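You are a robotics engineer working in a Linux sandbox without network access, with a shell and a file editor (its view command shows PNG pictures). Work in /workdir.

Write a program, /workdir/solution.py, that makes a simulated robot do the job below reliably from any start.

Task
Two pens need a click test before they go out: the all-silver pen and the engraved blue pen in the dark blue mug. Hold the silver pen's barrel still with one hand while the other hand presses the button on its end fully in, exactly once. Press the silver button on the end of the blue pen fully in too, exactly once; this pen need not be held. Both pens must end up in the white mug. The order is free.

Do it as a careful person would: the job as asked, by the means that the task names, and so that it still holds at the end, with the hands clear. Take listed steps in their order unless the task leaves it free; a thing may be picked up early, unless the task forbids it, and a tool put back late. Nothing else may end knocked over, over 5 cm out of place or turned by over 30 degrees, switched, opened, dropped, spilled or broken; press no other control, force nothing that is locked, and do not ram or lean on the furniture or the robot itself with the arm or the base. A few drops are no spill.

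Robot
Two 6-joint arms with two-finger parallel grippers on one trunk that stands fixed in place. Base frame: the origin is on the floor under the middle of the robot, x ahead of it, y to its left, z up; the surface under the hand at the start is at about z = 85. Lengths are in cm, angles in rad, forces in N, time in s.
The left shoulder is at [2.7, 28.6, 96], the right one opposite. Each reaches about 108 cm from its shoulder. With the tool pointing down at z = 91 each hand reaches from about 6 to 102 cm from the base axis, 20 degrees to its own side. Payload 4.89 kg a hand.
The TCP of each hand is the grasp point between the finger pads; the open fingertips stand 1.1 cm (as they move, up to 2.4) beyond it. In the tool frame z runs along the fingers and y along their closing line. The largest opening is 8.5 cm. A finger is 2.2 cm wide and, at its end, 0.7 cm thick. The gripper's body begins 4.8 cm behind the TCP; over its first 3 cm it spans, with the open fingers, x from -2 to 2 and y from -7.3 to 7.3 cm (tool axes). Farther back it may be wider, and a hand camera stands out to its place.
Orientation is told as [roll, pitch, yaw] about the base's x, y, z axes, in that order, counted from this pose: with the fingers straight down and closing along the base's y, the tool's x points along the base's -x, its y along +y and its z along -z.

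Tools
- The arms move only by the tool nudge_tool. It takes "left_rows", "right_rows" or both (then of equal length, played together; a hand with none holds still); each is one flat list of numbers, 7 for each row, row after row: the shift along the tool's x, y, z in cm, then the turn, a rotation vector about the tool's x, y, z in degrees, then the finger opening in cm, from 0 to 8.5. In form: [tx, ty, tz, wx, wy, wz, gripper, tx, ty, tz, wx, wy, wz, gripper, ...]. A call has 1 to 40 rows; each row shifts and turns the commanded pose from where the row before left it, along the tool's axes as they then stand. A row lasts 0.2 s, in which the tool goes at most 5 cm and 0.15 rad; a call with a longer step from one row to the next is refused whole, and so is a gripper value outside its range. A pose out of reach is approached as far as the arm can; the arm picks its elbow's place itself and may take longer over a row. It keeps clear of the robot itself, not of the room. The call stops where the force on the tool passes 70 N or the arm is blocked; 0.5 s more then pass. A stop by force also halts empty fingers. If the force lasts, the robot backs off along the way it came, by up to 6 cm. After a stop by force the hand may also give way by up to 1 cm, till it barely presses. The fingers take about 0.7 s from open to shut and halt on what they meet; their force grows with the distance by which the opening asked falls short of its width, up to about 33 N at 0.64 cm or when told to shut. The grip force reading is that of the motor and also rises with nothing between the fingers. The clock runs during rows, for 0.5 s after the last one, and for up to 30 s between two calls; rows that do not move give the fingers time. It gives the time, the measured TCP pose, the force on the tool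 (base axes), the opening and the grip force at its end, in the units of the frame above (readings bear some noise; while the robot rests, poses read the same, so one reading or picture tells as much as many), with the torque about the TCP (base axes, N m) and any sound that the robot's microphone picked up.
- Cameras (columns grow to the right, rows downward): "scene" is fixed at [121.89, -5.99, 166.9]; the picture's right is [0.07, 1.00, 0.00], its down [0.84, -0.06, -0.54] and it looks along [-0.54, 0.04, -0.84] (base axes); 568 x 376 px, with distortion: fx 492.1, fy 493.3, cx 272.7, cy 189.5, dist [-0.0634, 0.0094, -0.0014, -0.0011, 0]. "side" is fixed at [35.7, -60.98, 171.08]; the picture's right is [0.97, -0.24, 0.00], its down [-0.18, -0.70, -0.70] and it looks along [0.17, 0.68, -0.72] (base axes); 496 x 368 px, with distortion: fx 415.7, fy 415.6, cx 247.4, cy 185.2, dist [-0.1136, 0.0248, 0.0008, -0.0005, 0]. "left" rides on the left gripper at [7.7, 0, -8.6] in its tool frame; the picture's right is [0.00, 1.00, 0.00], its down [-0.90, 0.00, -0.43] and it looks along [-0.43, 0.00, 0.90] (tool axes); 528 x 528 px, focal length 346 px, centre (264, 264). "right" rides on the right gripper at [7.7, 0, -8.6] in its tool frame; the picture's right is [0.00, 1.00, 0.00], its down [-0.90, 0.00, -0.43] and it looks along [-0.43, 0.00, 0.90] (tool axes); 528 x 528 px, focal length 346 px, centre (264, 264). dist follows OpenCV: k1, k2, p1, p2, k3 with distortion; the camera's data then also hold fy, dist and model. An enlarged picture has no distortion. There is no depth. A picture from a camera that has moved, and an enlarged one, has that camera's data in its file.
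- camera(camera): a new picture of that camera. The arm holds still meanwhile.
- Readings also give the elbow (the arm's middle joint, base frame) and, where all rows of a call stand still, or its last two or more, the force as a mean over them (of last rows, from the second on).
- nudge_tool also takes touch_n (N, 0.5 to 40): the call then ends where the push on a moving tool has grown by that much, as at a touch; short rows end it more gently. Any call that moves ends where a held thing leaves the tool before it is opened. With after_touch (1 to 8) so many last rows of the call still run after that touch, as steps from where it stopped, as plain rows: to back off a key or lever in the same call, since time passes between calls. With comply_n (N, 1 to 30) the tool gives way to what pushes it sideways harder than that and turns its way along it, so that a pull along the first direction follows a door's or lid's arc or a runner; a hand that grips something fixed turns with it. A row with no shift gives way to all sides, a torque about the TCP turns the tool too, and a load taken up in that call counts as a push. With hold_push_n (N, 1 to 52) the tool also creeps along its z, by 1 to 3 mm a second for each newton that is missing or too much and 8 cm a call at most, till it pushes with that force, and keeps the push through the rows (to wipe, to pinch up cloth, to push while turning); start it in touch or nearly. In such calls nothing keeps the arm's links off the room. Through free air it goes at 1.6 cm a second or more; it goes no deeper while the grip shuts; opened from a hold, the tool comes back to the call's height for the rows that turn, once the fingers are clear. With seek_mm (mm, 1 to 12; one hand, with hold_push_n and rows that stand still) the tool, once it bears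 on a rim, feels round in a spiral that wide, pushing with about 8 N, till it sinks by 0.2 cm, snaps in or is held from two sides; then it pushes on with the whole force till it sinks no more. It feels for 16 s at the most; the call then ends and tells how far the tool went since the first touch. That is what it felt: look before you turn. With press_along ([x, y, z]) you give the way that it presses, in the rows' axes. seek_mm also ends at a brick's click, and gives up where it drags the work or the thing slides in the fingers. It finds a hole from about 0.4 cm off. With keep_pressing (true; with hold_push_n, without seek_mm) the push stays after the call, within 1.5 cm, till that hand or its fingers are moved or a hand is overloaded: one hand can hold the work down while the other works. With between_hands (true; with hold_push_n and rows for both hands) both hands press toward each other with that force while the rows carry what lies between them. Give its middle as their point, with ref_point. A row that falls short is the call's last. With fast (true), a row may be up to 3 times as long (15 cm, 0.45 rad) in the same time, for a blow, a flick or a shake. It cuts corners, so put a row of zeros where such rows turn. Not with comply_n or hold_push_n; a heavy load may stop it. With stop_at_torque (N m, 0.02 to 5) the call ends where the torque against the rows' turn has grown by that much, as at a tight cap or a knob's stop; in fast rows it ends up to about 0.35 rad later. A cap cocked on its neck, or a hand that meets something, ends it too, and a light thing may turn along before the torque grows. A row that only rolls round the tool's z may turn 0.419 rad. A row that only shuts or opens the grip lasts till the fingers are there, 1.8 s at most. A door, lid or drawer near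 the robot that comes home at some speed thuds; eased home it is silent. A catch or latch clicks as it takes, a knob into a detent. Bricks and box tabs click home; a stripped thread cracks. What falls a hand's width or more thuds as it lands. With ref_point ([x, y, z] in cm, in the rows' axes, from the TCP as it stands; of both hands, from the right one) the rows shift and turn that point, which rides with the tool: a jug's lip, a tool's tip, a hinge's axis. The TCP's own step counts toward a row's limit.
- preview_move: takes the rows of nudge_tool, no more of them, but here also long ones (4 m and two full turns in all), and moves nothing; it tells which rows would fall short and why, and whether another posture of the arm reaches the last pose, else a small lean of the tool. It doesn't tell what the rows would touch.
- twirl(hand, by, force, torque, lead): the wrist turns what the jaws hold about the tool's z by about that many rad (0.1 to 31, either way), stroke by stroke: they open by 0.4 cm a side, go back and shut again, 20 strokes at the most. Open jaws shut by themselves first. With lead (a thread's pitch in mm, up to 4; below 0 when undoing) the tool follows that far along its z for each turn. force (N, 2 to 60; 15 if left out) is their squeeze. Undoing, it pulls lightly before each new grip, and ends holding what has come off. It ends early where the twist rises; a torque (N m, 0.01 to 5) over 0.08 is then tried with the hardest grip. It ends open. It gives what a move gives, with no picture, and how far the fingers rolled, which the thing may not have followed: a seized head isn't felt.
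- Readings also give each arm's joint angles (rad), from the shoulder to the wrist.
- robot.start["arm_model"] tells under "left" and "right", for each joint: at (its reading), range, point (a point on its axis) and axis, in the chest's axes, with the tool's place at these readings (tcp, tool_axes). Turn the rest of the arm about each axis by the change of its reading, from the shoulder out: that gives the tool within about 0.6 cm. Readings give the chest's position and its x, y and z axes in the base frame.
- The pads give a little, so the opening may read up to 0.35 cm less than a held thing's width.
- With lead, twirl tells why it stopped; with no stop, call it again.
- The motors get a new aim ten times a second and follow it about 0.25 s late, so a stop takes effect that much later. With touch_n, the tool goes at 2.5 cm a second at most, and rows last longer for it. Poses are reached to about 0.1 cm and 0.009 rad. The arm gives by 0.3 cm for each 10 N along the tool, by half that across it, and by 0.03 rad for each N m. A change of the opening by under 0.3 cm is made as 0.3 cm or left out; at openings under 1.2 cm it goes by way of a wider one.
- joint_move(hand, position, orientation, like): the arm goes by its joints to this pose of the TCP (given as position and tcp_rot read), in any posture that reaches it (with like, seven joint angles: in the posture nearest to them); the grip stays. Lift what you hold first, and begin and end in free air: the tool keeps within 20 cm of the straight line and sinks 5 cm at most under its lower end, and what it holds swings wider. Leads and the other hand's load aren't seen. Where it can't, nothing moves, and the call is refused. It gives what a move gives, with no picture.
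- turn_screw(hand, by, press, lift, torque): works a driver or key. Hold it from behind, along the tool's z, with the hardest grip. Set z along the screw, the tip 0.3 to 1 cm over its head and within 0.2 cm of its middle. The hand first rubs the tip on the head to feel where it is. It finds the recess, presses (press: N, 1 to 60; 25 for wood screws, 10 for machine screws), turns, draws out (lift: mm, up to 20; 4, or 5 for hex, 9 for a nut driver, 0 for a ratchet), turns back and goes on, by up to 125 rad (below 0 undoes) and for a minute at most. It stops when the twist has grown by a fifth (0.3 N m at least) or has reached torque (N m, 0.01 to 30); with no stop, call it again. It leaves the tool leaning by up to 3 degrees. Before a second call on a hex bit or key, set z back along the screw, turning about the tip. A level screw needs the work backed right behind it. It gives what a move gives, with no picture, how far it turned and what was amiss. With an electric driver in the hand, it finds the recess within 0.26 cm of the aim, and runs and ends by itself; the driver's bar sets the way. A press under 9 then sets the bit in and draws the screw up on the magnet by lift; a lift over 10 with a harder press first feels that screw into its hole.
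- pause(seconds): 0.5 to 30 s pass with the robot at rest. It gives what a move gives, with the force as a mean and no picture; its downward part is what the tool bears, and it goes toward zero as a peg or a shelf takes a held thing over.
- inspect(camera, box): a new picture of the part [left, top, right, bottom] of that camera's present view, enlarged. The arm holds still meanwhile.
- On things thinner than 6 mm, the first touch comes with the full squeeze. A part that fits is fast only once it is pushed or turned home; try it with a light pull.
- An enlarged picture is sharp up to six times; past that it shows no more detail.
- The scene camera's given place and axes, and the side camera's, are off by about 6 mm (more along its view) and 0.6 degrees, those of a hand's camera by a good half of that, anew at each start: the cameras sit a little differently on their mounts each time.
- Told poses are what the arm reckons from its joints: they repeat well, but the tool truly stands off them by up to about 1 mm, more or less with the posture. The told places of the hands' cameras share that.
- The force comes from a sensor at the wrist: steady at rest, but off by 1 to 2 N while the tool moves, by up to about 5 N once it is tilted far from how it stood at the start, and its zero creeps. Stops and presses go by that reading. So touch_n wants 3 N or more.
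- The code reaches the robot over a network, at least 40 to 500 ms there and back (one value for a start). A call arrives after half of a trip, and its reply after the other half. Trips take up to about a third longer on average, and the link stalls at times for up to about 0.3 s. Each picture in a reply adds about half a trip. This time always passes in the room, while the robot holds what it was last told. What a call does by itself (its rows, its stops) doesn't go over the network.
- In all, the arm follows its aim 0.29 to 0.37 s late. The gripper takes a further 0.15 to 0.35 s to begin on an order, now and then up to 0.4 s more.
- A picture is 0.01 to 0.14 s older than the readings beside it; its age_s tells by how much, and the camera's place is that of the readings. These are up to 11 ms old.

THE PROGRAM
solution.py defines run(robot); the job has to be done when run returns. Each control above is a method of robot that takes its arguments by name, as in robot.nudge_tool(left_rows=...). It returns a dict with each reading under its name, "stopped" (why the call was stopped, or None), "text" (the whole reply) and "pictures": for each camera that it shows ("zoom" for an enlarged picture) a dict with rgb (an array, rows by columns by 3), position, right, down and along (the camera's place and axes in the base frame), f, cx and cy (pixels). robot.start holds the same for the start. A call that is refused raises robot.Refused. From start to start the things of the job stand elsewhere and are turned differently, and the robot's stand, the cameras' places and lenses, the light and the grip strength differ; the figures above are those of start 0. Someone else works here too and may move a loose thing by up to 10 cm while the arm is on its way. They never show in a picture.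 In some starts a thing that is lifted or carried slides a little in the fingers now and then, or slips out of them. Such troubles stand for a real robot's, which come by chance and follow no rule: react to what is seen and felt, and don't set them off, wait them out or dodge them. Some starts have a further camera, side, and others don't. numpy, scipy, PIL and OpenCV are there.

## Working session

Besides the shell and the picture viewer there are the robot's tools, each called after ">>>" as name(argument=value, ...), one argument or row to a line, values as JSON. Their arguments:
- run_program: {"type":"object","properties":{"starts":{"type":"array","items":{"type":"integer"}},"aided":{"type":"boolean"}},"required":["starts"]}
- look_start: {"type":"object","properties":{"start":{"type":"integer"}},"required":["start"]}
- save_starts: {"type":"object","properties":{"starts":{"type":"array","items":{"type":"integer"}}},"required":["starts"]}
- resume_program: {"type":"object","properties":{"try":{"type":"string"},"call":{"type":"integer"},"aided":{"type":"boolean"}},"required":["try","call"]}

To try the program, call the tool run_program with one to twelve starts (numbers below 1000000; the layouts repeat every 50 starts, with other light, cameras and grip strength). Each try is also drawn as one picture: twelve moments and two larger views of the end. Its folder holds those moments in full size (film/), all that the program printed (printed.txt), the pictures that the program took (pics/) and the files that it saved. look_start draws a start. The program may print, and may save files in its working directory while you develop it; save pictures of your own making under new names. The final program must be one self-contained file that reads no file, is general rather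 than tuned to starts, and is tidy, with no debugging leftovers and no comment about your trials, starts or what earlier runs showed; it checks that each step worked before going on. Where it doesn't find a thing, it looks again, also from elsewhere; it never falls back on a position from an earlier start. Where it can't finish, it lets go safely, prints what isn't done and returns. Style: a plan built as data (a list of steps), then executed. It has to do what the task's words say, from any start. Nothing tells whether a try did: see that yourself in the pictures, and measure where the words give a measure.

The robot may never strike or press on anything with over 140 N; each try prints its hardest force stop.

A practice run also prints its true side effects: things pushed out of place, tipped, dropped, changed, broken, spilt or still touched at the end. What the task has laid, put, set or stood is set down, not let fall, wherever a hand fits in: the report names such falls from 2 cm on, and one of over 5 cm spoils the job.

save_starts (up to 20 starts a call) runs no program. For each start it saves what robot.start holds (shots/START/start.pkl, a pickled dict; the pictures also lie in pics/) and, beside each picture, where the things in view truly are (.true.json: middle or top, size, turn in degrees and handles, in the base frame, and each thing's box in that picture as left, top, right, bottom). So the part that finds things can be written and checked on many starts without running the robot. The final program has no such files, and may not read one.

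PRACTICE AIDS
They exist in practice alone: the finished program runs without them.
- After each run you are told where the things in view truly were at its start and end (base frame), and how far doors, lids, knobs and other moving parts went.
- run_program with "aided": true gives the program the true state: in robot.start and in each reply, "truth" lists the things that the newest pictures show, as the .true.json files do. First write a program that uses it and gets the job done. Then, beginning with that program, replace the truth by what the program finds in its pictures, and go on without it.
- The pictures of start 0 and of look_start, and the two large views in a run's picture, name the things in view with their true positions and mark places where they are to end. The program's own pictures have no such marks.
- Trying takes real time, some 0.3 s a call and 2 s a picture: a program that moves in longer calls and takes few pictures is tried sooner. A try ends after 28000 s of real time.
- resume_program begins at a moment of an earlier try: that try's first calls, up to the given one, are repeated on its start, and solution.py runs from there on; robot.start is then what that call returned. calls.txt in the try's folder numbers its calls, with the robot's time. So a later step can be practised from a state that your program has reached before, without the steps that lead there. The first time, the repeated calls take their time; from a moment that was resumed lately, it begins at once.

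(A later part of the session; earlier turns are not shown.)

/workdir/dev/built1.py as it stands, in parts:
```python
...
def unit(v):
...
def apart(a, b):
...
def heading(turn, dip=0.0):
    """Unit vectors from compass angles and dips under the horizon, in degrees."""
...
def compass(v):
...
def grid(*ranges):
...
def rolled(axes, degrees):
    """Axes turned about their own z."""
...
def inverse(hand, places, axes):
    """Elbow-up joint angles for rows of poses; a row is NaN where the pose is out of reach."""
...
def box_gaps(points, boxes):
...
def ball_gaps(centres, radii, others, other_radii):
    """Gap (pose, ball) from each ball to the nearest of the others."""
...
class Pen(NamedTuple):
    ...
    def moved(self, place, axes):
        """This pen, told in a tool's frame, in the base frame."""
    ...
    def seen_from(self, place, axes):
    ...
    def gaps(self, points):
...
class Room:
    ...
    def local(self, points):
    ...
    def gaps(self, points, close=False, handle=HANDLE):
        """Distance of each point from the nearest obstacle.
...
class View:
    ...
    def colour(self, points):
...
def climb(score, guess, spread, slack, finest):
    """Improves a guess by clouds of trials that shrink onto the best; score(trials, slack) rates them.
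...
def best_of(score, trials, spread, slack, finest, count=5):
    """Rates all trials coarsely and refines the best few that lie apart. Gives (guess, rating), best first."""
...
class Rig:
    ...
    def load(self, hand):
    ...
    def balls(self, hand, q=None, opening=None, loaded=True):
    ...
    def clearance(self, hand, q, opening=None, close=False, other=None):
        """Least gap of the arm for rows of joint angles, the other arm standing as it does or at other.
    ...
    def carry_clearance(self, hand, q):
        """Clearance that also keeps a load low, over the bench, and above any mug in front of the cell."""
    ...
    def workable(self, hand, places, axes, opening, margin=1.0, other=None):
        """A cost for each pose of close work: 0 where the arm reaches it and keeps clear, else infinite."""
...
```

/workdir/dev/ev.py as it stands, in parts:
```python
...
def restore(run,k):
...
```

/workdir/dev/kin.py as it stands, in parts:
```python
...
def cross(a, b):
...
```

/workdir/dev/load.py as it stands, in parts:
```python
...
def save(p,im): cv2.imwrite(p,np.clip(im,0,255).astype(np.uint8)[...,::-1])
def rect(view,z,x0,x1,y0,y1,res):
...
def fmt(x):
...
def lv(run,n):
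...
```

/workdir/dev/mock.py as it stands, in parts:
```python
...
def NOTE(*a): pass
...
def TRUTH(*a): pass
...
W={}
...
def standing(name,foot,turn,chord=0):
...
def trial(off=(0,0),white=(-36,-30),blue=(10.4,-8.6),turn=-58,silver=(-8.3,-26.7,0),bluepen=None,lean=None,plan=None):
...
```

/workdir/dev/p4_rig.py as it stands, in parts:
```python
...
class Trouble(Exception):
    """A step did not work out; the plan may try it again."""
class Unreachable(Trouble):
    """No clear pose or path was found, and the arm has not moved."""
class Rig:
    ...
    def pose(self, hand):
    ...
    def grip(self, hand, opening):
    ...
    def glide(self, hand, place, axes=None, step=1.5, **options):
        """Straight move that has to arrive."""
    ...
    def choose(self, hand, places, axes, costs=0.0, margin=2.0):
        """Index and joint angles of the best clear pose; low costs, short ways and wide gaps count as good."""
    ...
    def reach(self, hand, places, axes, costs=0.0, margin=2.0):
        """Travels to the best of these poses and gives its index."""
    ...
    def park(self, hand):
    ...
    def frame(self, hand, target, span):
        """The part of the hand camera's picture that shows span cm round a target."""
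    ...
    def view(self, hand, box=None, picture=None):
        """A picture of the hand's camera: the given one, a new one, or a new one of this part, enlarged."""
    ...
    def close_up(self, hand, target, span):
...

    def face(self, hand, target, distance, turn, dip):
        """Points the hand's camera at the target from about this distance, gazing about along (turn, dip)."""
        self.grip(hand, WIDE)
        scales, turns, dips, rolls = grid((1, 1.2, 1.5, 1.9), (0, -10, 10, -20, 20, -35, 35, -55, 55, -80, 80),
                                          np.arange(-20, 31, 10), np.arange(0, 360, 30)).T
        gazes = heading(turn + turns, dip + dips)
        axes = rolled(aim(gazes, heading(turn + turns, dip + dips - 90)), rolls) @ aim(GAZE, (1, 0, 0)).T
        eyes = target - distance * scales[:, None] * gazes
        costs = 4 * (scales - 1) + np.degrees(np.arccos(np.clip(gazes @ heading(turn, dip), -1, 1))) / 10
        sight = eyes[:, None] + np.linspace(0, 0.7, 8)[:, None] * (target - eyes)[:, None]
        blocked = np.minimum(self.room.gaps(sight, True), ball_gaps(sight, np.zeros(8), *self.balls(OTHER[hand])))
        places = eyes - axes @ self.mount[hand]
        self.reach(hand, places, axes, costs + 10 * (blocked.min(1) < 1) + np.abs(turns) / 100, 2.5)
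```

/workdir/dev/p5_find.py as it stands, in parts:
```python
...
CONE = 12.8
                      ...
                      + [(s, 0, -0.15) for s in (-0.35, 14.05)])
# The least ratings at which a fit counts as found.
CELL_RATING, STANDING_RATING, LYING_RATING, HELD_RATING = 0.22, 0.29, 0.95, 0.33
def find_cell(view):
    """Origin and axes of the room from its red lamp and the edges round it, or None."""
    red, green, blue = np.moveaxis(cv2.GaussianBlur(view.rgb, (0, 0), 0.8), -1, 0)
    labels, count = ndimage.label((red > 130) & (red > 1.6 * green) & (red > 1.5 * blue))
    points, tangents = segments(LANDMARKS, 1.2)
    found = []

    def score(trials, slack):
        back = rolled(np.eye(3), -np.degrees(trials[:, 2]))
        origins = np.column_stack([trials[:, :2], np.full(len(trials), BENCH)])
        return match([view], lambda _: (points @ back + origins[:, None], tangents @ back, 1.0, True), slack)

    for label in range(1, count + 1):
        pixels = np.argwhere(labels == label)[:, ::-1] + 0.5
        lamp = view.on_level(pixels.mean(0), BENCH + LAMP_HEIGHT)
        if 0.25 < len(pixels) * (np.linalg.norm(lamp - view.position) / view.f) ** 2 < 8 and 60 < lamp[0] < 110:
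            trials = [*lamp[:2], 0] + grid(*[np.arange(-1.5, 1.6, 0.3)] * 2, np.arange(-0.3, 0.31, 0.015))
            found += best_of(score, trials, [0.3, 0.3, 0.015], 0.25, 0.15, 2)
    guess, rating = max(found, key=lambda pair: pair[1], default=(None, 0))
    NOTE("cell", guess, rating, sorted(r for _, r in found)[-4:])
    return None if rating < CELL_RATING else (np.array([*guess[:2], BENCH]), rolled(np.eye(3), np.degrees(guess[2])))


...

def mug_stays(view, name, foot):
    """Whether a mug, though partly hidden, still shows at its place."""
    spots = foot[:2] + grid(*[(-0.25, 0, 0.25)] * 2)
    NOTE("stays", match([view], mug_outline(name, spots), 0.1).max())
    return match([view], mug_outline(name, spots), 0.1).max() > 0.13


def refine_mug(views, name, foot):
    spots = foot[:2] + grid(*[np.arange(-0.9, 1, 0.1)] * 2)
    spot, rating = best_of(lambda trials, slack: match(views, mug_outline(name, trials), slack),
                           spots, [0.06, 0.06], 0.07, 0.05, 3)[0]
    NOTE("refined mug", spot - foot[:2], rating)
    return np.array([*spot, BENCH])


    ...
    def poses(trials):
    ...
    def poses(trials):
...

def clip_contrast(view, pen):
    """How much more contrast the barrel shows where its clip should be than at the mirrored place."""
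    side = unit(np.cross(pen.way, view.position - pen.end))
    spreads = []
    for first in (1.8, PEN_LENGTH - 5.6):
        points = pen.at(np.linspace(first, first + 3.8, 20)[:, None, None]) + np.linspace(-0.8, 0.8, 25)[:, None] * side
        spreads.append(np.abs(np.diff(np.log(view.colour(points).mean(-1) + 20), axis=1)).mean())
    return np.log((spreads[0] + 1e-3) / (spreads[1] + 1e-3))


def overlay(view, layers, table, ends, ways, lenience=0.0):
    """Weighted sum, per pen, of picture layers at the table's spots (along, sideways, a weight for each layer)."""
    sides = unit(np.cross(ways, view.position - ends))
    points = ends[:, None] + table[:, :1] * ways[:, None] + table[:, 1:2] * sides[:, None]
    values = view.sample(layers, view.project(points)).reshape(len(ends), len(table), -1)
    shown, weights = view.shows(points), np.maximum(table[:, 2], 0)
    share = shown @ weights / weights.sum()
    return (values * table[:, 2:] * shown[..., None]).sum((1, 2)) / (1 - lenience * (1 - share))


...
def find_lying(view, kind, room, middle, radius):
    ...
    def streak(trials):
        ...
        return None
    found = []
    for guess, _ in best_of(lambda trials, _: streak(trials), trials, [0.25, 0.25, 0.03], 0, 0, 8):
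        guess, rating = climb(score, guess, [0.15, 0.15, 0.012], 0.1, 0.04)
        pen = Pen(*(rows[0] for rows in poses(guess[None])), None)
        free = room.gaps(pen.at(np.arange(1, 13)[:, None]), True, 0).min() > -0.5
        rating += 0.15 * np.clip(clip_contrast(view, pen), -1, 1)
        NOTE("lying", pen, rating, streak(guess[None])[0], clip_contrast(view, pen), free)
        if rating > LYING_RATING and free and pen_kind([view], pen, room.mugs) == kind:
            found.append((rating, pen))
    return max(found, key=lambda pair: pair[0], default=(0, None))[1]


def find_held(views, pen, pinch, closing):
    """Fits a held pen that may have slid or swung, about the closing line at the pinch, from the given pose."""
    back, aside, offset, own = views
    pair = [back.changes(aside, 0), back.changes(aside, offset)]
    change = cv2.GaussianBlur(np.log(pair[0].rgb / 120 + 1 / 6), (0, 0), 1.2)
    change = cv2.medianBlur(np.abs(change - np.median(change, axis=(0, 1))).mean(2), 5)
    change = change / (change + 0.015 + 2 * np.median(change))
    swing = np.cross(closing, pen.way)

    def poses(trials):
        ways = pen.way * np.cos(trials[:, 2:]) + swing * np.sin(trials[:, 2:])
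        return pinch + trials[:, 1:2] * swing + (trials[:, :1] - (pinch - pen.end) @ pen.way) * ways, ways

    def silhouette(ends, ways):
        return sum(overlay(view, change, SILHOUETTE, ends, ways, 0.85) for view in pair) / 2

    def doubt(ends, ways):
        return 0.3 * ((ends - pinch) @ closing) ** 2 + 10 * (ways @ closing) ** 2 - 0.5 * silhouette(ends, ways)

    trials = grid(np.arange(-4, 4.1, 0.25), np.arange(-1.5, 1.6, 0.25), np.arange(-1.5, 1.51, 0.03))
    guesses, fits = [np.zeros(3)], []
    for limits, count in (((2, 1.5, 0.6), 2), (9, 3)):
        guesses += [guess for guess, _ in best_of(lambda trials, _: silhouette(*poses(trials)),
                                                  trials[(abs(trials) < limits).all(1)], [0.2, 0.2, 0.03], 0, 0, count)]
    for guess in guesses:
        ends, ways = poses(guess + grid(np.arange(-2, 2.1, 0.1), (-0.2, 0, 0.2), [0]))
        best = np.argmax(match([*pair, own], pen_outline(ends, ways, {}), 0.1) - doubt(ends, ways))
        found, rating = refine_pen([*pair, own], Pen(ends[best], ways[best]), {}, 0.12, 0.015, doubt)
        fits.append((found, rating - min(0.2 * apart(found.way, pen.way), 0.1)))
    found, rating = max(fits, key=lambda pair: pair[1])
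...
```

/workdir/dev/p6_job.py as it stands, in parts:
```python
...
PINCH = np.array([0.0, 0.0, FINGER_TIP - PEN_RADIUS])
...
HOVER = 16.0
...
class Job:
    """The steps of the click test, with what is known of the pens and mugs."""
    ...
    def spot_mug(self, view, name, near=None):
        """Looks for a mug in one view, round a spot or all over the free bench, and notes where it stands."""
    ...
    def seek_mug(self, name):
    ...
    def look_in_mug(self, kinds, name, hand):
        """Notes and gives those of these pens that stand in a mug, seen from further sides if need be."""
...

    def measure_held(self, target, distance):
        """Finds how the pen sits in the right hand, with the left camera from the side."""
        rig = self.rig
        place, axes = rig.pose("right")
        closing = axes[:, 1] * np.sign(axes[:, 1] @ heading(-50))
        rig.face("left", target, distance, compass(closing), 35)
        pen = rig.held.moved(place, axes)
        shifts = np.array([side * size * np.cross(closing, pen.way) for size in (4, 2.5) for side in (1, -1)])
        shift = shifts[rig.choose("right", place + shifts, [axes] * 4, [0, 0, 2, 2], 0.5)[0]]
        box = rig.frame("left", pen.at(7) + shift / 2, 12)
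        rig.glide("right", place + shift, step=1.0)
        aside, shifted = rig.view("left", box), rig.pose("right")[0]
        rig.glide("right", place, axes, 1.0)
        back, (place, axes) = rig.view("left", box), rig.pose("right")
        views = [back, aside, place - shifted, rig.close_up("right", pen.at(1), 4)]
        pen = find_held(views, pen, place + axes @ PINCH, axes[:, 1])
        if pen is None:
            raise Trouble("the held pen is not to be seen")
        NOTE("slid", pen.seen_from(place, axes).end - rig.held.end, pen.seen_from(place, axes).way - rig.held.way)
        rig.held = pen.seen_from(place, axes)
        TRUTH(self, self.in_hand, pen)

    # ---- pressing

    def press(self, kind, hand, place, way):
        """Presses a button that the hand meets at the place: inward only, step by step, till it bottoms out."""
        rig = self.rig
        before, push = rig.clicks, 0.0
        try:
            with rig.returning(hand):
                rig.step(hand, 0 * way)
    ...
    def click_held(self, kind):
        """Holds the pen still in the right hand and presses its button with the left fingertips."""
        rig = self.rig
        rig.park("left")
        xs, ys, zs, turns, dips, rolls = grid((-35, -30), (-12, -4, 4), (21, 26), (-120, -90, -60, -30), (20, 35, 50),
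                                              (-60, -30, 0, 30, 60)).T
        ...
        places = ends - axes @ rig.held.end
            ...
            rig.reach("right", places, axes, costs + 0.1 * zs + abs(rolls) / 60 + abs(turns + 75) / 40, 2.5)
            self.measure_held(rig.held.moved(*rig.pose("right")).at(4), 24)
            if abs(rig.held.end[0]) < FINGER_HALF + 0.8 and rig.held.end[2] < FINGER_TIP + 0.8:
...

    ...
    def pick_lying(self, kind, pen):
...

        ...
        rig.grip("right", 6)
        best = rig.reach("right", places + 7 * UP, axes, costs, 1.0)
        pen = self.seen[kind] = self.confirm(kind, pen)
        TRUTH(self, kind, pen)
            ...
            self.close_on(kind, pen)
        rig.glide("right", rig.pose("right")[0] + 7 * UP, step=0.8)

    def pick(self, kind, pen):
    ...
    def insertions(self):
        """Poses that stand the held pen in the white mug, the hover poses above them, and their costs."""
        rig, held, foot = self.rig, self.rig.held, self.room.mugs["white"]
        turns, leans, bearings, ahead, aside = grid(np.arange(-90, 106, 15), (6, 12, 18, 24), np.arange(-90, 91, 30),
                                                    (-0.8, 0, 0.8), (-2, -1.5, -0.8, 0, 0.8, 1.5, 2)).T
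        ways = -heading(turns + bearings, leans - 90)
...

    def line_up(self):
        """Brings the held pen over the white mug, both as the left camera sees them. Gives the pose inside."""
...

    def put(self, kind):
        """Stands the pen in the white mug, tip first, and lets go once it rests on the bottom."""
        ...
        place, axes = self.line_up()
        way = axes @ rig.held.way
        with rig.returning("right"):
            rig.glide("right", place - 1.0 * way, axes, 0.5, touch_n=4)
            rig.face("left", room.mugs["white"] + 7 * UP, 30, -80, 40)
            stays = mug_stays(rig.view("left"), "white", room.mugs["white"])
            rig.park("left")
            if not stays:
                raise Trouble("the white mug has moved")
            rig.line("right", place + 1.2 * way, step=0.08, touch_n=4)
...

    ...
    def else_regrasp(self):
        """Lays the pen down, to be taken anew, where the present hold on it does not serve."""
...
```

```bash
cd /workdir/dev; python - <<'E'
exec(open('/workdir/dev/load.py').read())
ims=[]
for r,n,c in [('021_start15',14,(95.5,-11.5)),('019_start35',14,(99.3,-5.8))]:
    v=lv(r,n);im=rect(v,85.5,c[0]-10,c[0]+10,c[1]-10,c[1]+10,.035);ims.append(255*(im/255)**.7)
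ims.append(cv2.resize(255*(lv('021_start14',38).rgb/255)**.7,ims[0].shape[:2]))
save('/workdir/v/f.png',np.hstack(ims))
E
```

```text
(no output)
```

View /workdir/v/f.png

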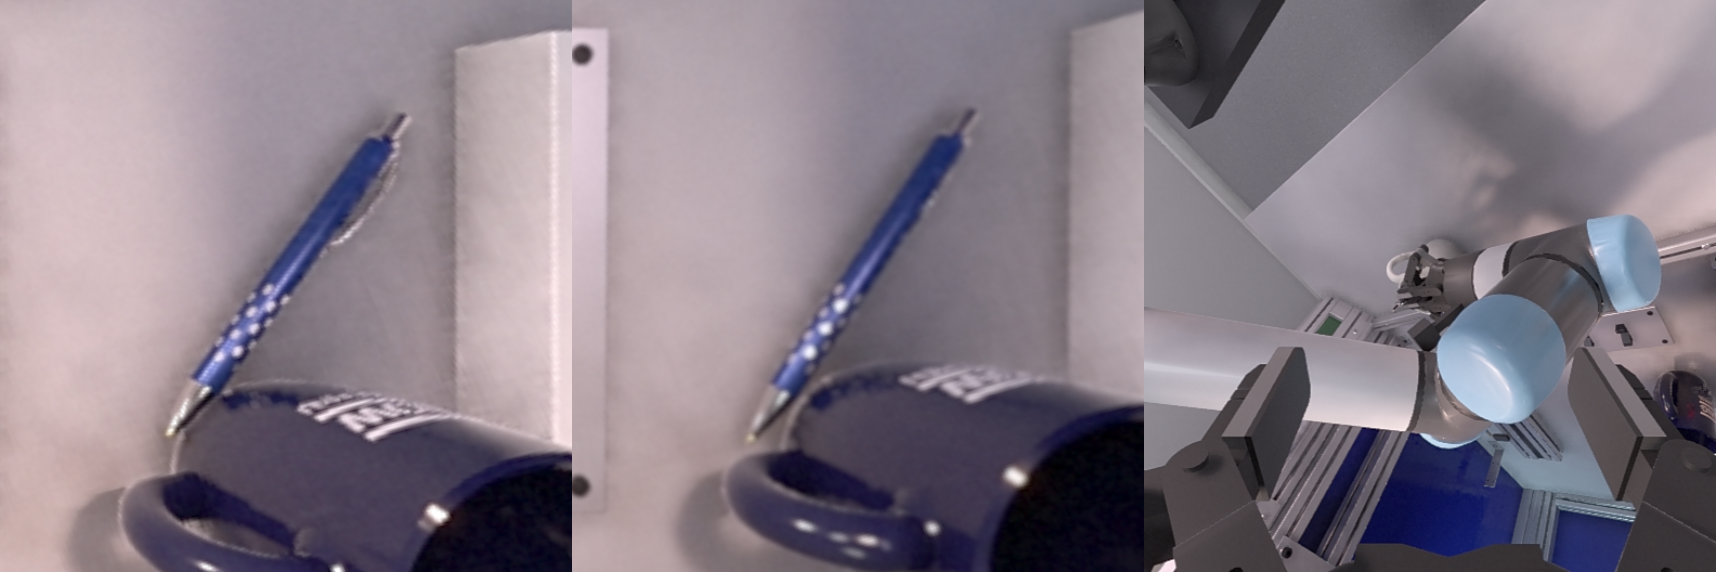

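```bash
cd /workdir/dev; cat > t11.py <<'E'
exec(open('ev.py').read())
j=restore('021_start15',2);rig=j.rig;pen=j.seen['blue'];print(fmt(pen),fmt(j.room.local(pen.end)),j.room.filled)
flips, tilts, rolls, spots = grid((1, -1), np.arange(-40, 41, 8), (0, -8, 8),(2.5, 2.9, 3.4, 4.5, 6, 7.5, 9, 10.5)).T
leans = np.tan(np.radians([tilts, rolls])).T @ [pen.way, np.cross(UP, pen.way)]
axes = aim(leans - UP, -flips[:, None] * pen.way)
places = pen.at(spots[:, None]) - np.einsum("nij,nj->ni", axes, PINCH+0*leans)
q=inverse('right',places,axes);ok=np.isfinite(q[:,0]);print(ok.sum(),len(ok))
c,r=rig.balls('right',q[ok],JAWS,False);c=c[:,:-4];r=r[:-4]
g=j.room.gaps(c,True)-r;gm=g.min(1);
for i in np.argsort(-gm)[:8]: print(flips[ok][i],tilts[ok][i],rolls[ok][i],spots[ok][i],gm[i].round(2),g[i].argmin(),fmt(j.room.local(c[i,g[i].argmin()])))
q2=inverse('right',places+7*UP,axes);g2=rig.carry_clearance('right',q2[ok]);print(fmt(g2[np.argsort(-gm)[:8]]))
E
python t11.py
```

```text
Pen([99.86, -17.57, 85.5],[-0.64, 0.768, 0.0],None) [15.3, -21.22, 0.5] set()
126 528
1.0 -8.0 -8.0 3.4 -1.64 29 [14.74, -15.84, 8.82]
-1.0 -8.0 -8.0 3.4 -1.64 31 [14.74, -15.84, 8.82]
1.0 -16.0 -8.0 2.5 -1.82 29 [14.65, -15.69, 8.6]
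-1.0 -16.0 -8.0 2.5 -2.21 27 [5.52, -11.48, 9.59]
1.0 -16.0 -8.0 2.9 -2.21 29 [14.4, -15.38, 8.6]
-1.0 -16.0 -8.0 2.9 -2.21 31 [14.4, -15.38, 8.6]
-1.0 -8.0 -8.0 4.5 -2.58 31 [14.03, -14.99, 8.82]
1.0 -8.0 -8.0 4.5 -2.58 29 [14.03, -14.99, 8.82]
[-99.0, -99.0, -99.0, -99.0, -99.0, -99.0, -99.0, -99.0]
```

```bash
cd /workdir/dev; python - <<'E'
def sub(f,a,b,n=1):
    s=open(f).read();assert s.count(a)==1,(f,a,s.count(a));open(f,'w').write(s.replace(a,b))
def between(f,a,b,new):
    s=open(f).read();i=s.index(a);k=s.index(b,i);open(f,'w').write(s[:i]+new+s[k:])
# face
between('p4_rig.py','    def face(','        self.reach(hand, places, axes, costs + 10','''    def face(self, hand, target, distance, turn, dip, worst=np.inf):
        """Points the hand's camera at the target from about this distance, gazing about along (turn, dip).

        A pose costs 1 for each 10 degrees off that gaze, more if it is farther or hindered; worst limits that."""
        self.grip(hand, WIDE)
        scales, turns, dips, rolls = grid((1, 1.2, 1.5, 1.9), (0, -10, 10, -20, 20, -35, 35, -55, 55, -80, 80),
                                          np.arange(-20, 31, 10), np.arange(0, 360, 30)).T
        gazes = heading(turn + turns, dip + dips)
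        axes = rolled(aim(gazes, heading(turn + turns, dip + dips - 90)), rolls) @ aim(GAZE, (1, 0, 0)).T
        eyes = target - distance * scales[:, None] * gazes
        sight = np.linspace(target - 7 * gazes, eyes, 10, axis=1)
        gaps = np.minimum(self.room.gaps(sight, True), ball_gaps(sight, np.zeros(10), *self.balls(OTHER[hand])))
        costs = 4 * (scales - 1) + np.degrees(np.arccos(np.clip(gazes @ heading(turn, dip), -1, 1))) / 10
        costs += 10 * (gaps.min(1) < 1) + np.abs(turns) / 100
''')
s=open('p4_rig.py').read();i=s.index('        self.reach(hand, places, axes, costs + 10')
open('p4_rig.py','w').write(s[:i]+'        self.reach(hand, eyes - axes @ self.mount[hand], axes, np.where(costs < worst, costs, np.inf), 2.5)\n')
# finding
between('p5_find.py','def mug_stays(','def refine_mug(','')
between('p5_find.py','def clip_contrast(','def overlay(','''def mark_contrast(view, pen, kind):
    """How much more contrast the barrel shows where its telltale mark should be than at the mirrored place."""
    first, last, half_width, direction = MARKS[kind]
    side = unit(np.cross(pen.way, view.position - pen.end))
    along, across = np.linspace(first, last, 20)[:, None, None], np.linspace(-half_width, half_width, 25)[:, None]
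    here, mirrored = (np.abs(np.diff(np.log(view.colour(pen.at(s) + across * side).mean(-1) + 20), axis=direction))
                      for s in (along, PEN_LENGTH - along))
    return np.log((here.mean() + 1e-3) / (mirrored.mean() + 1e-3))


''')
sub('p5_find.py','# The least ratings','''# The silver pen's clip and the blue pen's dots as (from, to, half width, contrast lengthwise 0 or crosswise 1).
MARKS = {"silver": (1.8, 5.6, 0.8, 1), "blue": (9.4, 11.4, 0.35, 0)}
# The least ratings''')
between('p5_find.py','''    found = []
    for guess, _ in best_of(lambda trials, _: streak(trials)''','''        if rating > LYING_RATING''','''    guesses = np.array([guess for guess, _ in best_of(lambda rows, _: streak(rows), trials, [0.25, 0.25, 0.03], 0, 0, 7)])
    ends, ways = poses(guesses)
    flipped = np.column_stack([(ends + (PEN_LENGTH - CONE) * ways)[:, :2], guesses[:, 2] + np.pi])
    found = []
    for guess in np.vstack([guesses, flipped]):
        guess, rating = climb(score, guess, [0.15, 0.15, 0.012], 0.1, 0.04)
        pen = Pen(*(rows[0] for rows in poses(guess[None])), None)
        free = room.gaps(pen.at(np.arange(1, 13)[:, None]), True, 0).min() > -0.9
        rating += (0.3 if kind == "blue" else 0.15) * np.clip(mark_contrast(view, pen, kind), -1, 1)
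        NOTE("lying", pen, rating, streak(guess[None])[0], mark_contrast(view, pen, kind), free)
''')
sub('p5_find.py','''def find_held(views, pen, pinch, closing):
    """Fits a held pen that may have slid or swung, about the closing line at the pinch, from the given pose."""
    back, aside, offset, own = views
''','''def find_held(views, pen, pinch, axes):
    """Fits a held pen that may have slid, or swung about the tool's closing line at the pinch, from the given pose."""
    (back, aside, offset, own), closing = views, axes[:, 1]
''')
sub('p5_find.py','''        return 0.3 * ((ends - pinch) @ closing) ** 2 + 10 * (ways @ closing) ** 2 - 0.5 * silhouette(ends, ways)
''','''        askew = 0.3 * ((ends - pinch) @ closing) ** 2 + 10 * (ways @ closing) ** 2
        return askew + (ways @ axes[:, 2] < -0.75) - 0.5 * silhouette(ends, ways)
''')
sub('p5_find.py','''np.arange(-1.5, 1.51, 0.03))
''','''np.arange(-1.5, 1.51, 0.03))
    trials = trials[poses(trials)[1] @ axes[:, 2] > -0.7]
''')
# job
between('p6_job.py','    def measure_held(','    # ---- pressing','''    def held_views(self, pen):
        """The held pen from the left camera, in place and shifted aside, that shift, and from the right camera."""
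        rig = self.rig
        place, axes = rig.pose("right")
        shifts = np.array([side * size * np.cross(axes[:, 1], pen.way) for size in (4, 2.5) for side in (1, -1)])
        shift = shifts[rig.choose("right", place + shifts, [axes] * 4, [0, 0, 2, 2], 0.5)[0]]
        box = rig.frame("left", pen.at(7) + shift / 2, 12)
        rig.glide("right", place + shift, step=1.0)
        aside, shifted = rig.view("left", box), rig.pose("right")[0]
        rig.glide("right", place, axes, 1.0)
        return [rig.view("left", box), aside, rig.pose("right")[0] - shifted, rig.close_up("right", pen.at(1), 4)]

    def measure_held(self, along, distance):
        """Finds how the pen sits in the right hand, the left camera facing a spot along it from the side."""
        rig = self.rig
        for turn, dip in ((0, 35), (-25, 20), (25, 45)):
            place, axes = rig.pose("right")
            pen, closing = rig.held.moved(place, axes), axes[:, 1] * np.sign(axes[:, 1] @ heading(-50))
            try:
                rig.face("left", pen.at(along), distance, compass(closing) + turn, dip, 4)
                views = self.held_views(pen)
            except Unreachable:
                continue
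            place, axes = rig.pose("right")
            pen = find_held(views, pen, place + axes @ PINCH, axes)
            if pen is not None:
                NOTE("slid", pen.seen_from(place, axes).end - rig.held.end, pen.seen_from(place, axes).way - rig.held.way)
                TRUTH(self, self.in_hand, pen)
                rig.held = pen.seen_from(place, axes)
                return
        raise Unreachable("the held pen is not to be seen")

''')
sub('p6_job.py','self.measure_held(rig.held.moved(*rig.pose("right")).at(4), 24)','self.measure_held(4, 24)')
between('p6_job.py','    def line_up(','    def put(','''    def present(self):
        """Holds the pen upright over the white mug or near it, side on to the left arm."""
        rig = self.rig
        xs, ys, turns, leans = grid((0, -6, 6, -12), (0, 8, 16, -8), np.arange(10, 71, 15), (17, 0, 35, 50)).T
        axes = aim(-heading(turns, leans - 90), heading(turns)) @ aim(rig.held.way, UP).T
        tips = self.room.mugs["white"] + np.column_stack([xs, ys, np.full(len(xs), HOVER)])
        costs = np.hypot(xs, ys) / 8 + abs(turns - 40) / 20 + abs(leans - 17) / 15
        rig.reach("right", tips - axes @ rig.held.at(PEN_LENGTH), axes, costs, 3.0)

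    def line_up(self):
        """Brings the held pen over the white mug, both as the left camera sees them. Gives the pose inside."""
        rig, room = self.rig, self.room
        for _ in range(4):
            rig.park("left")
            with self.else_regrasp():
                self.present()
                self.measure_held(12, 32)
            if not self.spot_mug(rig.view("left"), "white", room.mugs["white"]):
                self.seek_mug("white")
            elif self.delivered and apart(room.mugs["white"], self.counted_at) > 1:
                self.look_in_mug(sorted(self.delivered), "white", "left")
            else:
                rig.park("left")
                places, axes, hovers, costs = self.insertions()
                with self.else_regrasp():
                    best = rig.reach("right", hovers, axes, costs)
                NOTE("insertion", costs[best], costs.min(), compass(axes[best][:, 2]))
                return places[best], axes[best]
        raise Trouble("the pen could not be lined up with the white mug")

''')
sub('p6_job.py','''            rig.face("left", room.mugs["white"] + 7 * UP, 30, -80, 40)
            stays = mug_stays(rig.view("left"), "white", room.mugs["white"])
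            rig.park("left")
            if not stays:
''','''            rig.face("left", foot + 5 * UP, 30, -80, 35)
            self.spot_mug(rig.view("left"), "white", foot)
            rig.park("left")
            NOTE("stays", apart(room.mugs["white"], foot))
            if apart(room.mugs["white"], foot) > 2:
''')
sub('p6_job.py','''        way = axes @ rig.held.way
''','''        way, foot = axes @ rig.held.way, room.mugs["white"]
''')
sub('p6_job.py','''        best = rig.reach("right", places + 7 * UP, axes, costs, 1.0)
''','''        best = rig.reach("right", places - 7 * axes[..., 2], axes, costs, 1.0)
''')
sub('p6_job.py','''        rig.glide("right", rig.pose("right")[0] + 7 * UP, step=0.8)
''','''        rig.glide("right", place + 2.5 * UP, step=0.6)
        rig.glide("right", place - 7 * axes[:, 2], step=0.8)
''')
E
sed -i 's/^def mug_stays.*//' mock.py
cat > m5.py <<'E'
# which holds allow the click pose, the presenting, the insertion and the laying down
exec(open('mock.py').read().split("if __name__")[0])
from multiprocessing import Pool
OFFS=[(0,-5)]*3+[(0,0),(0,0),(5,-5),(5,-5),(5,-10),(0,-10),(5,0),(-10,5),(-5,-5)]
def one(i):
    g=np.random.default_rng(i);k=dict(off=OFFS[g.integers(len(OFFS))],white=(g.uniform(-45,-25),g.uniform(-45,-13)))
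    sw=g.uniform(-.7,.7);al=g.uniform(2.2,4.5);fl=g.choice([1,1,-1])
    def hold(j):
        j.rig.park('left');j.rig.park('right');w=np.array([-fl*np.cos(sw),0,np.sin(sw)]);j.rig.held=Pen(PINCH-al*w,w);j.in_hand='silver';j.rig.opening['right']=0
        j.room.mugs.update(W['mugs']);j.rig.state['right_opening']=.95
        if i%2: j.seen['blue']=W['pens']['blue']=standing('white',W['mugs']['white'],g.uniform(-180,180));j.delivered={'blue'};j.counted_at=W['mugs']['white'];j.room.filled.add('white')
    out=[]
    for st in (('c',Job.click_held,'silver'),('p',Job.put,'silver'),('l',Job.lay_down)):
        def once(j,st=st):
            if getattr(j,'tried',0): raise Trouble('')
            j.tried=1;st[1](j,*st[2:])
        r=trial(plan=[('h',hold),(st[0],once)],**k);out.append(r[1][:44] if not r[0] else '')
    return i,k['off'],np.round(k['white']).tolist(),round(sw,2),round(al,1),int(fl),out
with Pool(2) as p: R=p.map(one,range(int(sys.argv[1])),1)
for r in R:
    if any(r[-1]): print(*r)
print([sum(not r[-1][k] for r in R) for k in range(3)],len(R))
E
time python m5.py 40
```

```text
0 (-10, 5) [-40.0, -44.0] -0.68 4.1 1 ['', 'p: no clear pose for the right arm | p: ', '']
1 (5, -5) [-26.0, -40.0] 0.63 2.9 1 ['c: no clear pose for the right arm | c: ', '', '']
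2 (-10, 5) [-39.0, -19.0] -0.57 3.6 1 ['', 'p: no clear pose for the right arm | p: ', '']
4 (0, -10) [-35.0, -14.0] -0.59 3.6 -1 ['', 'p: no clear pose for the right arm | p: ', '']
5 (0, -10) [-29.0, -29.0] -0.3 2.3 -1 ['', 'p: no clear pose for the right arm | p: ', '']
6 (5, -5) [-38.0, -33.0] -0.18 4.5 1 ['', 'p: no clear pose for the right arm | p: ', '']
7 (-5, -5) [-27.0, -20.0] -0.38 2.9 1 ['', 'p: no clear pose for the right arm | p: ', '']
8 (0, -10) [-25.0, -35.0] 0.4 4.2 1 ['c: no clear pose for the right arm | c: ', '', '']
10 (5, 0) [-41.0, -18.0] -0.49 3.4 -1 ['', 'p: no clear pose for the right arm | p: ', '']
11 (0, -5) [-35.0, -26.0] -0.66 2.5 1 ['', 'p: no clear pose for the right arm | p: ', '']
12 (5, -10) [-26.0, -39.0] -0.45 3.0 1 ['', 'p: no clear pose for the right arm | p: ', '']
13 (-10, 5) [-28.0, -19.0] -0.33 2.4 -1 ['', 'p: no clear pose for the right arm | p: ', '']
15 (-5, -5) [-29.0, -34.0] -0.64 3.5 -1 ['', 'p: no clear pose for the right arm | p: ', '']
16 (5, -5) [-36.0, -42.0] -0.21 3.6 1 ['', 'p: no clear pose for the right arm | p: ', '']
17 (0, -10) [-42.0, -27.0] -0.18 2.7 -1 ['', 'p: no clear pose for the right arm | p: ', '']
18 (-10, 5) [-31.0, -36.0] -0.58 4.4 1 ['', 'p: no clear pose for the right arm | p: ', '']
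19 (5, -10) [-26.0, -36.0] -0.62 2.9 1 ['', 'p: no clear pose for the right arm | p: ', '']
21 (0, 0) [-33.0, -22.0] -0.58 3.7 -1 ['', 'p: no clear pose for the right arm | p: ', '']
22 (5, 0) [-41.0, -42.0] 0.21 3.3 1 ['c: no clear pose for the right arm | c: ', '', '']
23 (0, -5) [-32.0, -41.0] -0.54 3.7 -1 ['', 'p: no clear pose for the right arm | p: ', '']
26 (-10, 5) [-40.0, -43.0] 0.3 4.1 1 ['c: no clear pose for the right arm | c: ', '', '']
27 (0, -5) [-39.0, -41.0] -0.25 4.3 -1 ['', 'p: no clear pose for the right arm | p: ', '']
28 (5, -10) [-27.0, -20.0] -0.65 2.3 -1 ['', 'p: no clear pose for the right arm | p: ', '']
29 (-5, -5) [-35.0, -28.0] -0.33 2.5 1 ['', 'p: no clear pose for the right arm | p: ', '']
31 (5, -5) [-44.0, -23.0] -0.04 3.8 -1 ['', 'p: no clear pose for the right arm | p: ', '']
32 (-10, 5) [-34.0, -33.0] -0.25 3.8 1 ['', 'p: no clear pose for the right arm | p: ', '']
33 (-10, 5) [-34.0, -16.0] -0.34 3.6 1 ['', 'p: no clear pose for the right arm | p: ', '']
34 (0, -5) [-28.0, -37.0] 0.21 3.3 1 ['c: no clear pose for the right arm | c: ', '', '']
35 (0, -5) [-36.0, -15.0] 0.63 2.4 1 ['c: no clear pose for the right arm | c: ', '', '']
36 (0, 0) [-37.0, -16.0] -0.14 3.8 1 ['', 'p: no clear pose for the right arm | p: ', '']
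38 (0, -5) [-40.0, -22.0] 0.19 4.3 1 ['c: no clear pose for the right arm | c: ', '', '']
39 (-5, -5) [-34.0, -41.0] -0.27 3.5 1 ['', 'p: no clear pose for the right arm | p: ', '']
[33, 15, 40] 40
real	0m55.468s
user	1m43.689s
sys	0m3.794s
```

```bash
cd /workdir/dev; sed -e 's/sw=g.uniform(-.7,.7);al=g.uniform(2.2,4.5);fl=g.choice(\[1,1,-1\])/sw=g.uniform(-.12,.15);al=g.uniform(2.5,3.4);fl=1/' -e "s/,('l',Job.lay_down))/)/; s/range(3)/range(2)/" m5.py > m6.py; time python m6.py 100
```

```text
1 (5, -5) [-26.0, -40.0] 0.14 2.8 1 ['c: no clear pose for the right arm | c: ', '']
2 (-10, 5) [-39.0, -19.0] -0.1 3.0 1 ['', 'p: no clear pose for the right arm | p: ']
18 (-10, 5) [-31.0, -36.0] -0.1 3.4 1 ['', 'p: no clear pose for the right arm | p: ']
19 (5, -10) [-26.0, -36.0] -0.1 2.8 1 ['', 'p: no clear pose for the right arm | p: ']
35 (0, -5) [-36.0, -15.0] 0.14 2.6 1 ['c: no clear pose for the right arm | c: ', '']
44 (0, -10) [-40.0, -32.0] 0.14 2.6 1 ['c: no clear pose for the right arm | c: ', '']
50 (5, 0) [-28.0, -27.0] 0.14 2.7 1 ['c: no clear pose for the right arm | c: ', '']
53 (5, 0) [-31.0, -34.0] 0.13 2.6 1 ['c: no clear pose for the right arm | c: ', '']
60 (0, -5) [-44.0, -43.0] 0.15 3.3 1 ['c: no clear pose for the right arm | c: ', '']
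70 (5, -10) [-31.0, -35.0] 0.14 3.2 1 ['c: no clear pose for the right arm | c: ', '']
73 (5, 0) [-39.0, -36.0] 0.15 2.7 1 ['c: no clear pose for the right arm | c: ', '']
82 (0, -10) [-28.0, -38.0] 0.14 2.9 1 ['c: no clear pose for the right arm | c: ', '']
97 (0, -5) [-36.0, -28.0] 0.14 2.7 1 ['c: no clear pose for the right arm | c: ', '']
99 (-5, -5) [-34.0, -29.0] 0.14 3.1 1 ['c: no clear pose for the right arm | c: ', '']
[89, 97] 100
real	2m11.822s
user	4m5.532s
sys	0m12.373s
```

```bash
cd /workdir/dev; cat > t12.py <<'E'
exec(open('mock.py').read().split("if __name__")[0])
j=trial(plan=[('h',lambda j:(j.rig.park('left'),j.rig.park('right')))])[-1];rig=j.rig;self=j
for sw in(0,.15,.3,.45):
    w=np.array([-np.cos(sw),0,np.sin(sw)]);rig.held=Pen(PINCH-2.9*w,w);rig.opening['right']=0
    G=grid((-35,-30),(-20,-12,-4,4),(21,26),(-150,-120,-90,-60,-30,0),(-10,5,20,35,50),(-90,-60,-30,0,30,60,90));xs,ys,zs,turns,dips,rolls=G.T
    ends, ways = np.column_stack([self.room.origin[0] + xs, ys, BENCH + zs]), heading(turns, dips)
    axes = rolled(aim(ways, -UP), rolls) @ aim(rig.held.way, UP).T
    places = ends - axes @ rig.held.end
    q = inverse("right", places, axes)
    costs = np.minimum(*(sum(rig.workable("left", ends - back * ways, aim(ways, side * axes[..., 1]), 0, 2.5, q)
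                                 for back in (FINGER_TIP, FINGER_TIP + 6)) for side in (-1, 1)))
    ok=np.isfinite(costs)&np.isfinite(q[:,0]);ok2=ok.copy();ok2[ok]=rig.carry_clearance('right',q[ok])>2.5
    print(sw,ok.sum(),ok2.sum(),[dict(zip(*map(list,np.unique(G[ok2][:,k].astype(int),return_counts=True)))) for k in(3,4,5)].__repr__().replace('np.int64','').replace('(','').replace(')',''))
    i=np.flatnonzero((G==[-30,-4,21,-60,20,0]).all(1))[0]
    for side in(-1,1):
        ql=inverse('left',ends[i]-FINGER_TIP*ways[i],aim(ways[i],side*axes[i][:,1]))
        if np.isfinite(ql).all():
            c,r=rig.balls('left',ql,0);c2,r2=rig.balls('right',q[i:i+1]);d=np.linalg.norm(c[0][:-4,None]-c2[0][None],axis=-1)-r[:-4,None]-r2[None];print('   ',d.min(),np.unravel_index(d.argmin(),d.shape),rig.clearance('left',ql,0,True,q[i:i+1]))
E
python t12.py
```

```text
0 949 468 [{-90: 141, -60: 209, -30: 104, 0: 14}, {-10: 24, 5: 93, 20: 145, 35: 146, 50: 60}, {-90: 7, -30: 17, 0: 95, 30: 136, 60: 148, 90: 65}]
    3.5406953242155828 (np.int64(32), np.int64(37)) [3.54069532]
    3.5406953242155828 (np.int64(30), np.int64(37)) [3.54069532]
0.15 0 0 [{}, {}, {}]
    2.249747987862355 (np.int64(29), np.int64(27)) [2.24974799]
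    2.249747987862355 (np.int64(31), np.int64(27)) [2.24974799]
0.3 0 0 [{}, {}, {}]
    0.5176906784917086 (np.int64(29), np.int64(27)) [0.51769068]
    0.5176906784917086 (np.int64(31), np.int64(27)) [0.51769068]
0.45 0 0 [{}, {}, {}]
    -1.0439735909181405 (np.int64(29), np.int64(27)) [-1.04397359]
    -1.0439735909181405 (np.int64(31), np.int64(27)) [-1.04397359]
```

```bash
cd /workdir/dev; python - <<'E'
def sub(f,a,b,n=1):
    s=open(f).read();assert s.count(a)==1,(f,a,s.count(a));open(f,'w').write(s.replace(a,b))
sub('p6_job.py','''        costs = np.minimum(*(sum(rig.workable("left", ends - back * ways, aim(ways, side * axes[..., 1]), 0, 2.5, q)
                                 for back in (FINGER_TIP, FINGER_TIP + 6)) for side in (-1, 1)))
''','''        costs = np.min([extra + sum(rig.workable("left", ends - back * ways, aim(ways, side), 0, margin, q)
                                    for back in (FINGER_TIP, FINGER_TIP + 6))
                        for side, margin, extra in ((axes[..., 1], 2.5, 0), (-axes[..., 1], 2.5, 0),
                                                    (axes[..., 2], 1.5, 2))], axis=0)
''')
sub('p6_job.py','np.arange(-90, 106, 15), (6, 12, 18, 24), np.arange(-90, 91, 30),\n                                                    (-0.8, 0, 0.8), (-2,','np.arange(-90, 106, 15), (6, 12, 18, 24, 29),\n                                                    np.arange(-90, 91, 30), (-0.8, 0, 0.8),\n                                                    (-2,')
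E
sed -i -e 's/sw=g.uniform(-.12,.15);al=g.uniform(2.5,3.4)/sw=g.uniform(-.25,.4);al=g.uniform(2.5,3.4)/' m6.py; time python m6.py 60
```

```text
0 (-10, 5) [-40.0, -44.0] -0.24 3.2 1 ['', 'p: no clear pose for the right arm | p: ']
2 (-10, 5) [-39.0, -19.0] -0.19 3.0 1 ['', 'p: no clear pose for the right arm | p: ']
4 (0, -10) [-35.0, -14.0] -0.2 3.0 1 ['', 'p: no clear pose for the right arm | p: ']
10 (5, 0) [-41.0, -18.0] -0.15 3.0 1 ['', 'p: no clear pose for the right arm | p: ']
11 (0, -5) [-35.0, -26.0] -0.23 2.6 1 ['', 'p: no clear pose for the right arm | p: ']
12 (5, -10) [-26.0, -39.0] -0.13 2.8 1 ['', 'p: no clear pose for the right arm | p: ']
15 (-5, -5) [-29.0, -34.0] -0.22 3.0 1 ['', 'p: no clear pose for the right arm | p: ']
18 (-10, 5) [-31.0, -36.0] -0.2 3.4 1 ['', 'p: no clear pose for the right arm | p: ']
19 (5, -10) [-26.0, -36.0] -0.21 2.8 1 ['', 'p: no clear pose for the right arm | p: ']
21 (0, 0) [-33.0, -22.0] -0.19 3.1 1 ['', 'p: the held pen is not to be seen | p: ']
23 (0, -5) [-32.0, -41.0] -0.18 3.1 1 ['', 'p: no clear pose for the right arm | p: ']
28 (5, -10) [-27.0, -20.0] -0.23 2.5 1 ['', 'p: no clear pose for the right arm | p: ']
40 (5, -5) [-31.0, -15.0] -0.21 3.1 1 ['', 'p: the held pen is not to be seen | p: ']
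47 (0, -5) [-30.0, -30.0] -0.18 3.4 1 ['', 'p: no clear pose for the right arm | p: ']
52 (-5, -5) [-34.0, -28.0] -0.25 3.0 1 ['', 'p: no clear pose for the right arm | p: ']
58 (5, -5) [-27.0, -37.0] -0.11 3.3 1 ['', 'p: no clear pose for the right arm | p: ']
[60, 44] 60
real	1m32.624s
user	2m55.339s
sys	0m4.295s
```

```bash
cd /workdir/dev; cat > m7.py <<'E'
# whole plan, nominal pens, white mug anywhere (wide=1: up to 10 cm beyond the usual range)
exec(open('mock.py').read().split("if __name__")[0])
from multiprocessing import Pool
OFFS=[(0,-5)]*3+[(0,0),(0,0),(5,-5),(5,-5),(5,-10),(0,-10),(5,0),(-10,5),(-5,-5)]
REC=[]
_hv=Job.held_views
def hv(s,pen):
    p,A=s.rig.pose('left');g=A@GAZE;REC.append((round(abs(g@s.rig.pose('right')[1][:,1]),2),round(abs(g@pen.way),2)));return _hv(s,pen)
Job.held_views=hv
def one(i):
    g=np.random.default_rng(i);wide=float(sys.argv[2]);REC.clear()
    while True:
        w=np.array([g.uniform(-45,-25),g.uniform(-45,-13)])+wide*g.uniform(5,10)*heading(g.uniform(0,360))[:2]
        if box_gaps(np.array([*w,.5]),FURNITURE[1:])>4.5 and w[0]>-45: break
    k=dict(off=OFFS[g.integers(len(OFFS))],white=w,lean=g.uniform(-180,180) if i%2 else None)
    r=trial(**k)
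    return i,k['off'],np.round(w).tolist(),r[:3],r[4],list(REC)
with Pool(2) as p: R=p.map(one,range(int(sys.argv[1])),1)
for r in R:
    if not r[3][0] or r[3][1] or r[3][2]>1 or min(a for a,b in r[-1])<.6 or max(b for a,b in r[-1])>.72: print(*r)
print(sum(r[3][0] for r in R),len(R),np.mean([r[4] for r in R]))
E
time python m7.py 60 0; python m7.py 40 1
```

```text
2 (0, 0) [-40.0, -35.0] (True, '', 15) 1092 [(np.float64(0.82), np.float64(0.55)), (np.float64(0.82), np.float64(0.2)), (np.float64(0.82), np.float64(0.55))]
10 (5, 0) [-26.0, -38.0] (True, '', 3) 1219 [(np.float64(0.82), np.float64(0.55)), (np.float64(0.82), np.float64(0.2)), (np.float64(0.82), np.float64(0.55))]
18 (-5, -5) [-37.0, -22.0] (False, 'the white mug: the held pen is not to be seen', 0) 1457 [(np.float64(0.82), np.float64(0.55)), (np.float64(0.82), np.float64(0.2)), (np.float64(0.82), np.float64(0.55)), (np.float64(0.85), np.float64(0.44)), (np.float64(0.64), np.float64(0.59)), (np.float64(0.82), np.float64(0.55)), (np.float64(0.85), np.float64(0.44)), (np.float64(0.64), np.float64(0.59)), (np.float64(0.82), np.float64(0.55)), (np.float64(0.85), np.float64(0.44)), (np.float64(0.64), np.float64(0.59))]
20 (0, -5) [-39.0, -30.0] (True, '', 8) 1060 [(np.float64(0.82), np.float64(0.55)), (np.float64(0.82), np.float64(0.2)), (np.float64(0.82), np.float64(0.55))]
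24 (0, 0) [-38.0, -32.0] (True, '', 15) 1065 [(np.float64(0.82), np.float64(0.55)), (np.float64(0.82), np.float64(0.2)), (np.float64(0.82), np.float64(0.55))]
26 (5, 0) [-35.0, -37.0] (True, '', 3) 1089 [(np.float64(0.82), np.float64(0.55)), (np.float64(0.82), np.float64(0.2)), (np.float64(0.82), np.float64(0.55))]
29 (5, -5) [-44.0, -29.0] (True, '', 19) 1071 [(np.float64(0.82), np.float64(0.55)), (np.float64(0.82), np.float64(0.2)), (np.float64(0.82), np.float64(0.55))]
35 (0, -5) [-38.0, -30.0] (True, '', 15) 1062 [(np.float64(0.82), np.float64(0.55)), (np.float64(0.82), np.float64(0.2)), (np.float64(0.82), np.float64(0.55))]
39 (5, 0) [-35.0, -28.0] (True, '', 3) 1135 [(np.float64(0.82), np.float64(0.55)), (np.float64(0.82), np.float64(0.2)), (np.float64(0.82), np.float64(0.55))]
49 (-10, 5) [-38.0, -26.0] (True, '', 12) 1099 [(np.float64(0.82), np.float64(0.55)), (np.float64(0.77), np.float64(0.46)), (np.float64(0.82), np.float64(0.55))]
50 (5, 0) [-29.0, -18.0] (True, '', 3) 1155 [(np.float64(0.82), np.float64(0.55)), (np.float64(0.82), np.float64(0.2)), (np.float64(0.82), np.float64(0.55))]
51 (5, 0) [-26.0, -35.0] (True, '', 3) 1250 [(np.float64(0.82), np.float64(0.55)), (np.float64(0.82), np.float64(0.2)), (np.float64(0.82), np.float64(0.55))]
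54 (5, 0) [-41.0, -28.0] (True, '', 3) 1158 [(np.float64(0.82), np.float64(0.55)), (np.float64(0.82), np.float64(0.2)), (np.float64(0.82), np.float64(0.55))]
59 60 1126.25
Still running in the background as job /tmp/bash_jobs.1000/be35b46a1c75 (pid 7069).
real	6m6.107s
user	11m40.772s
sys	0m18.559s
```

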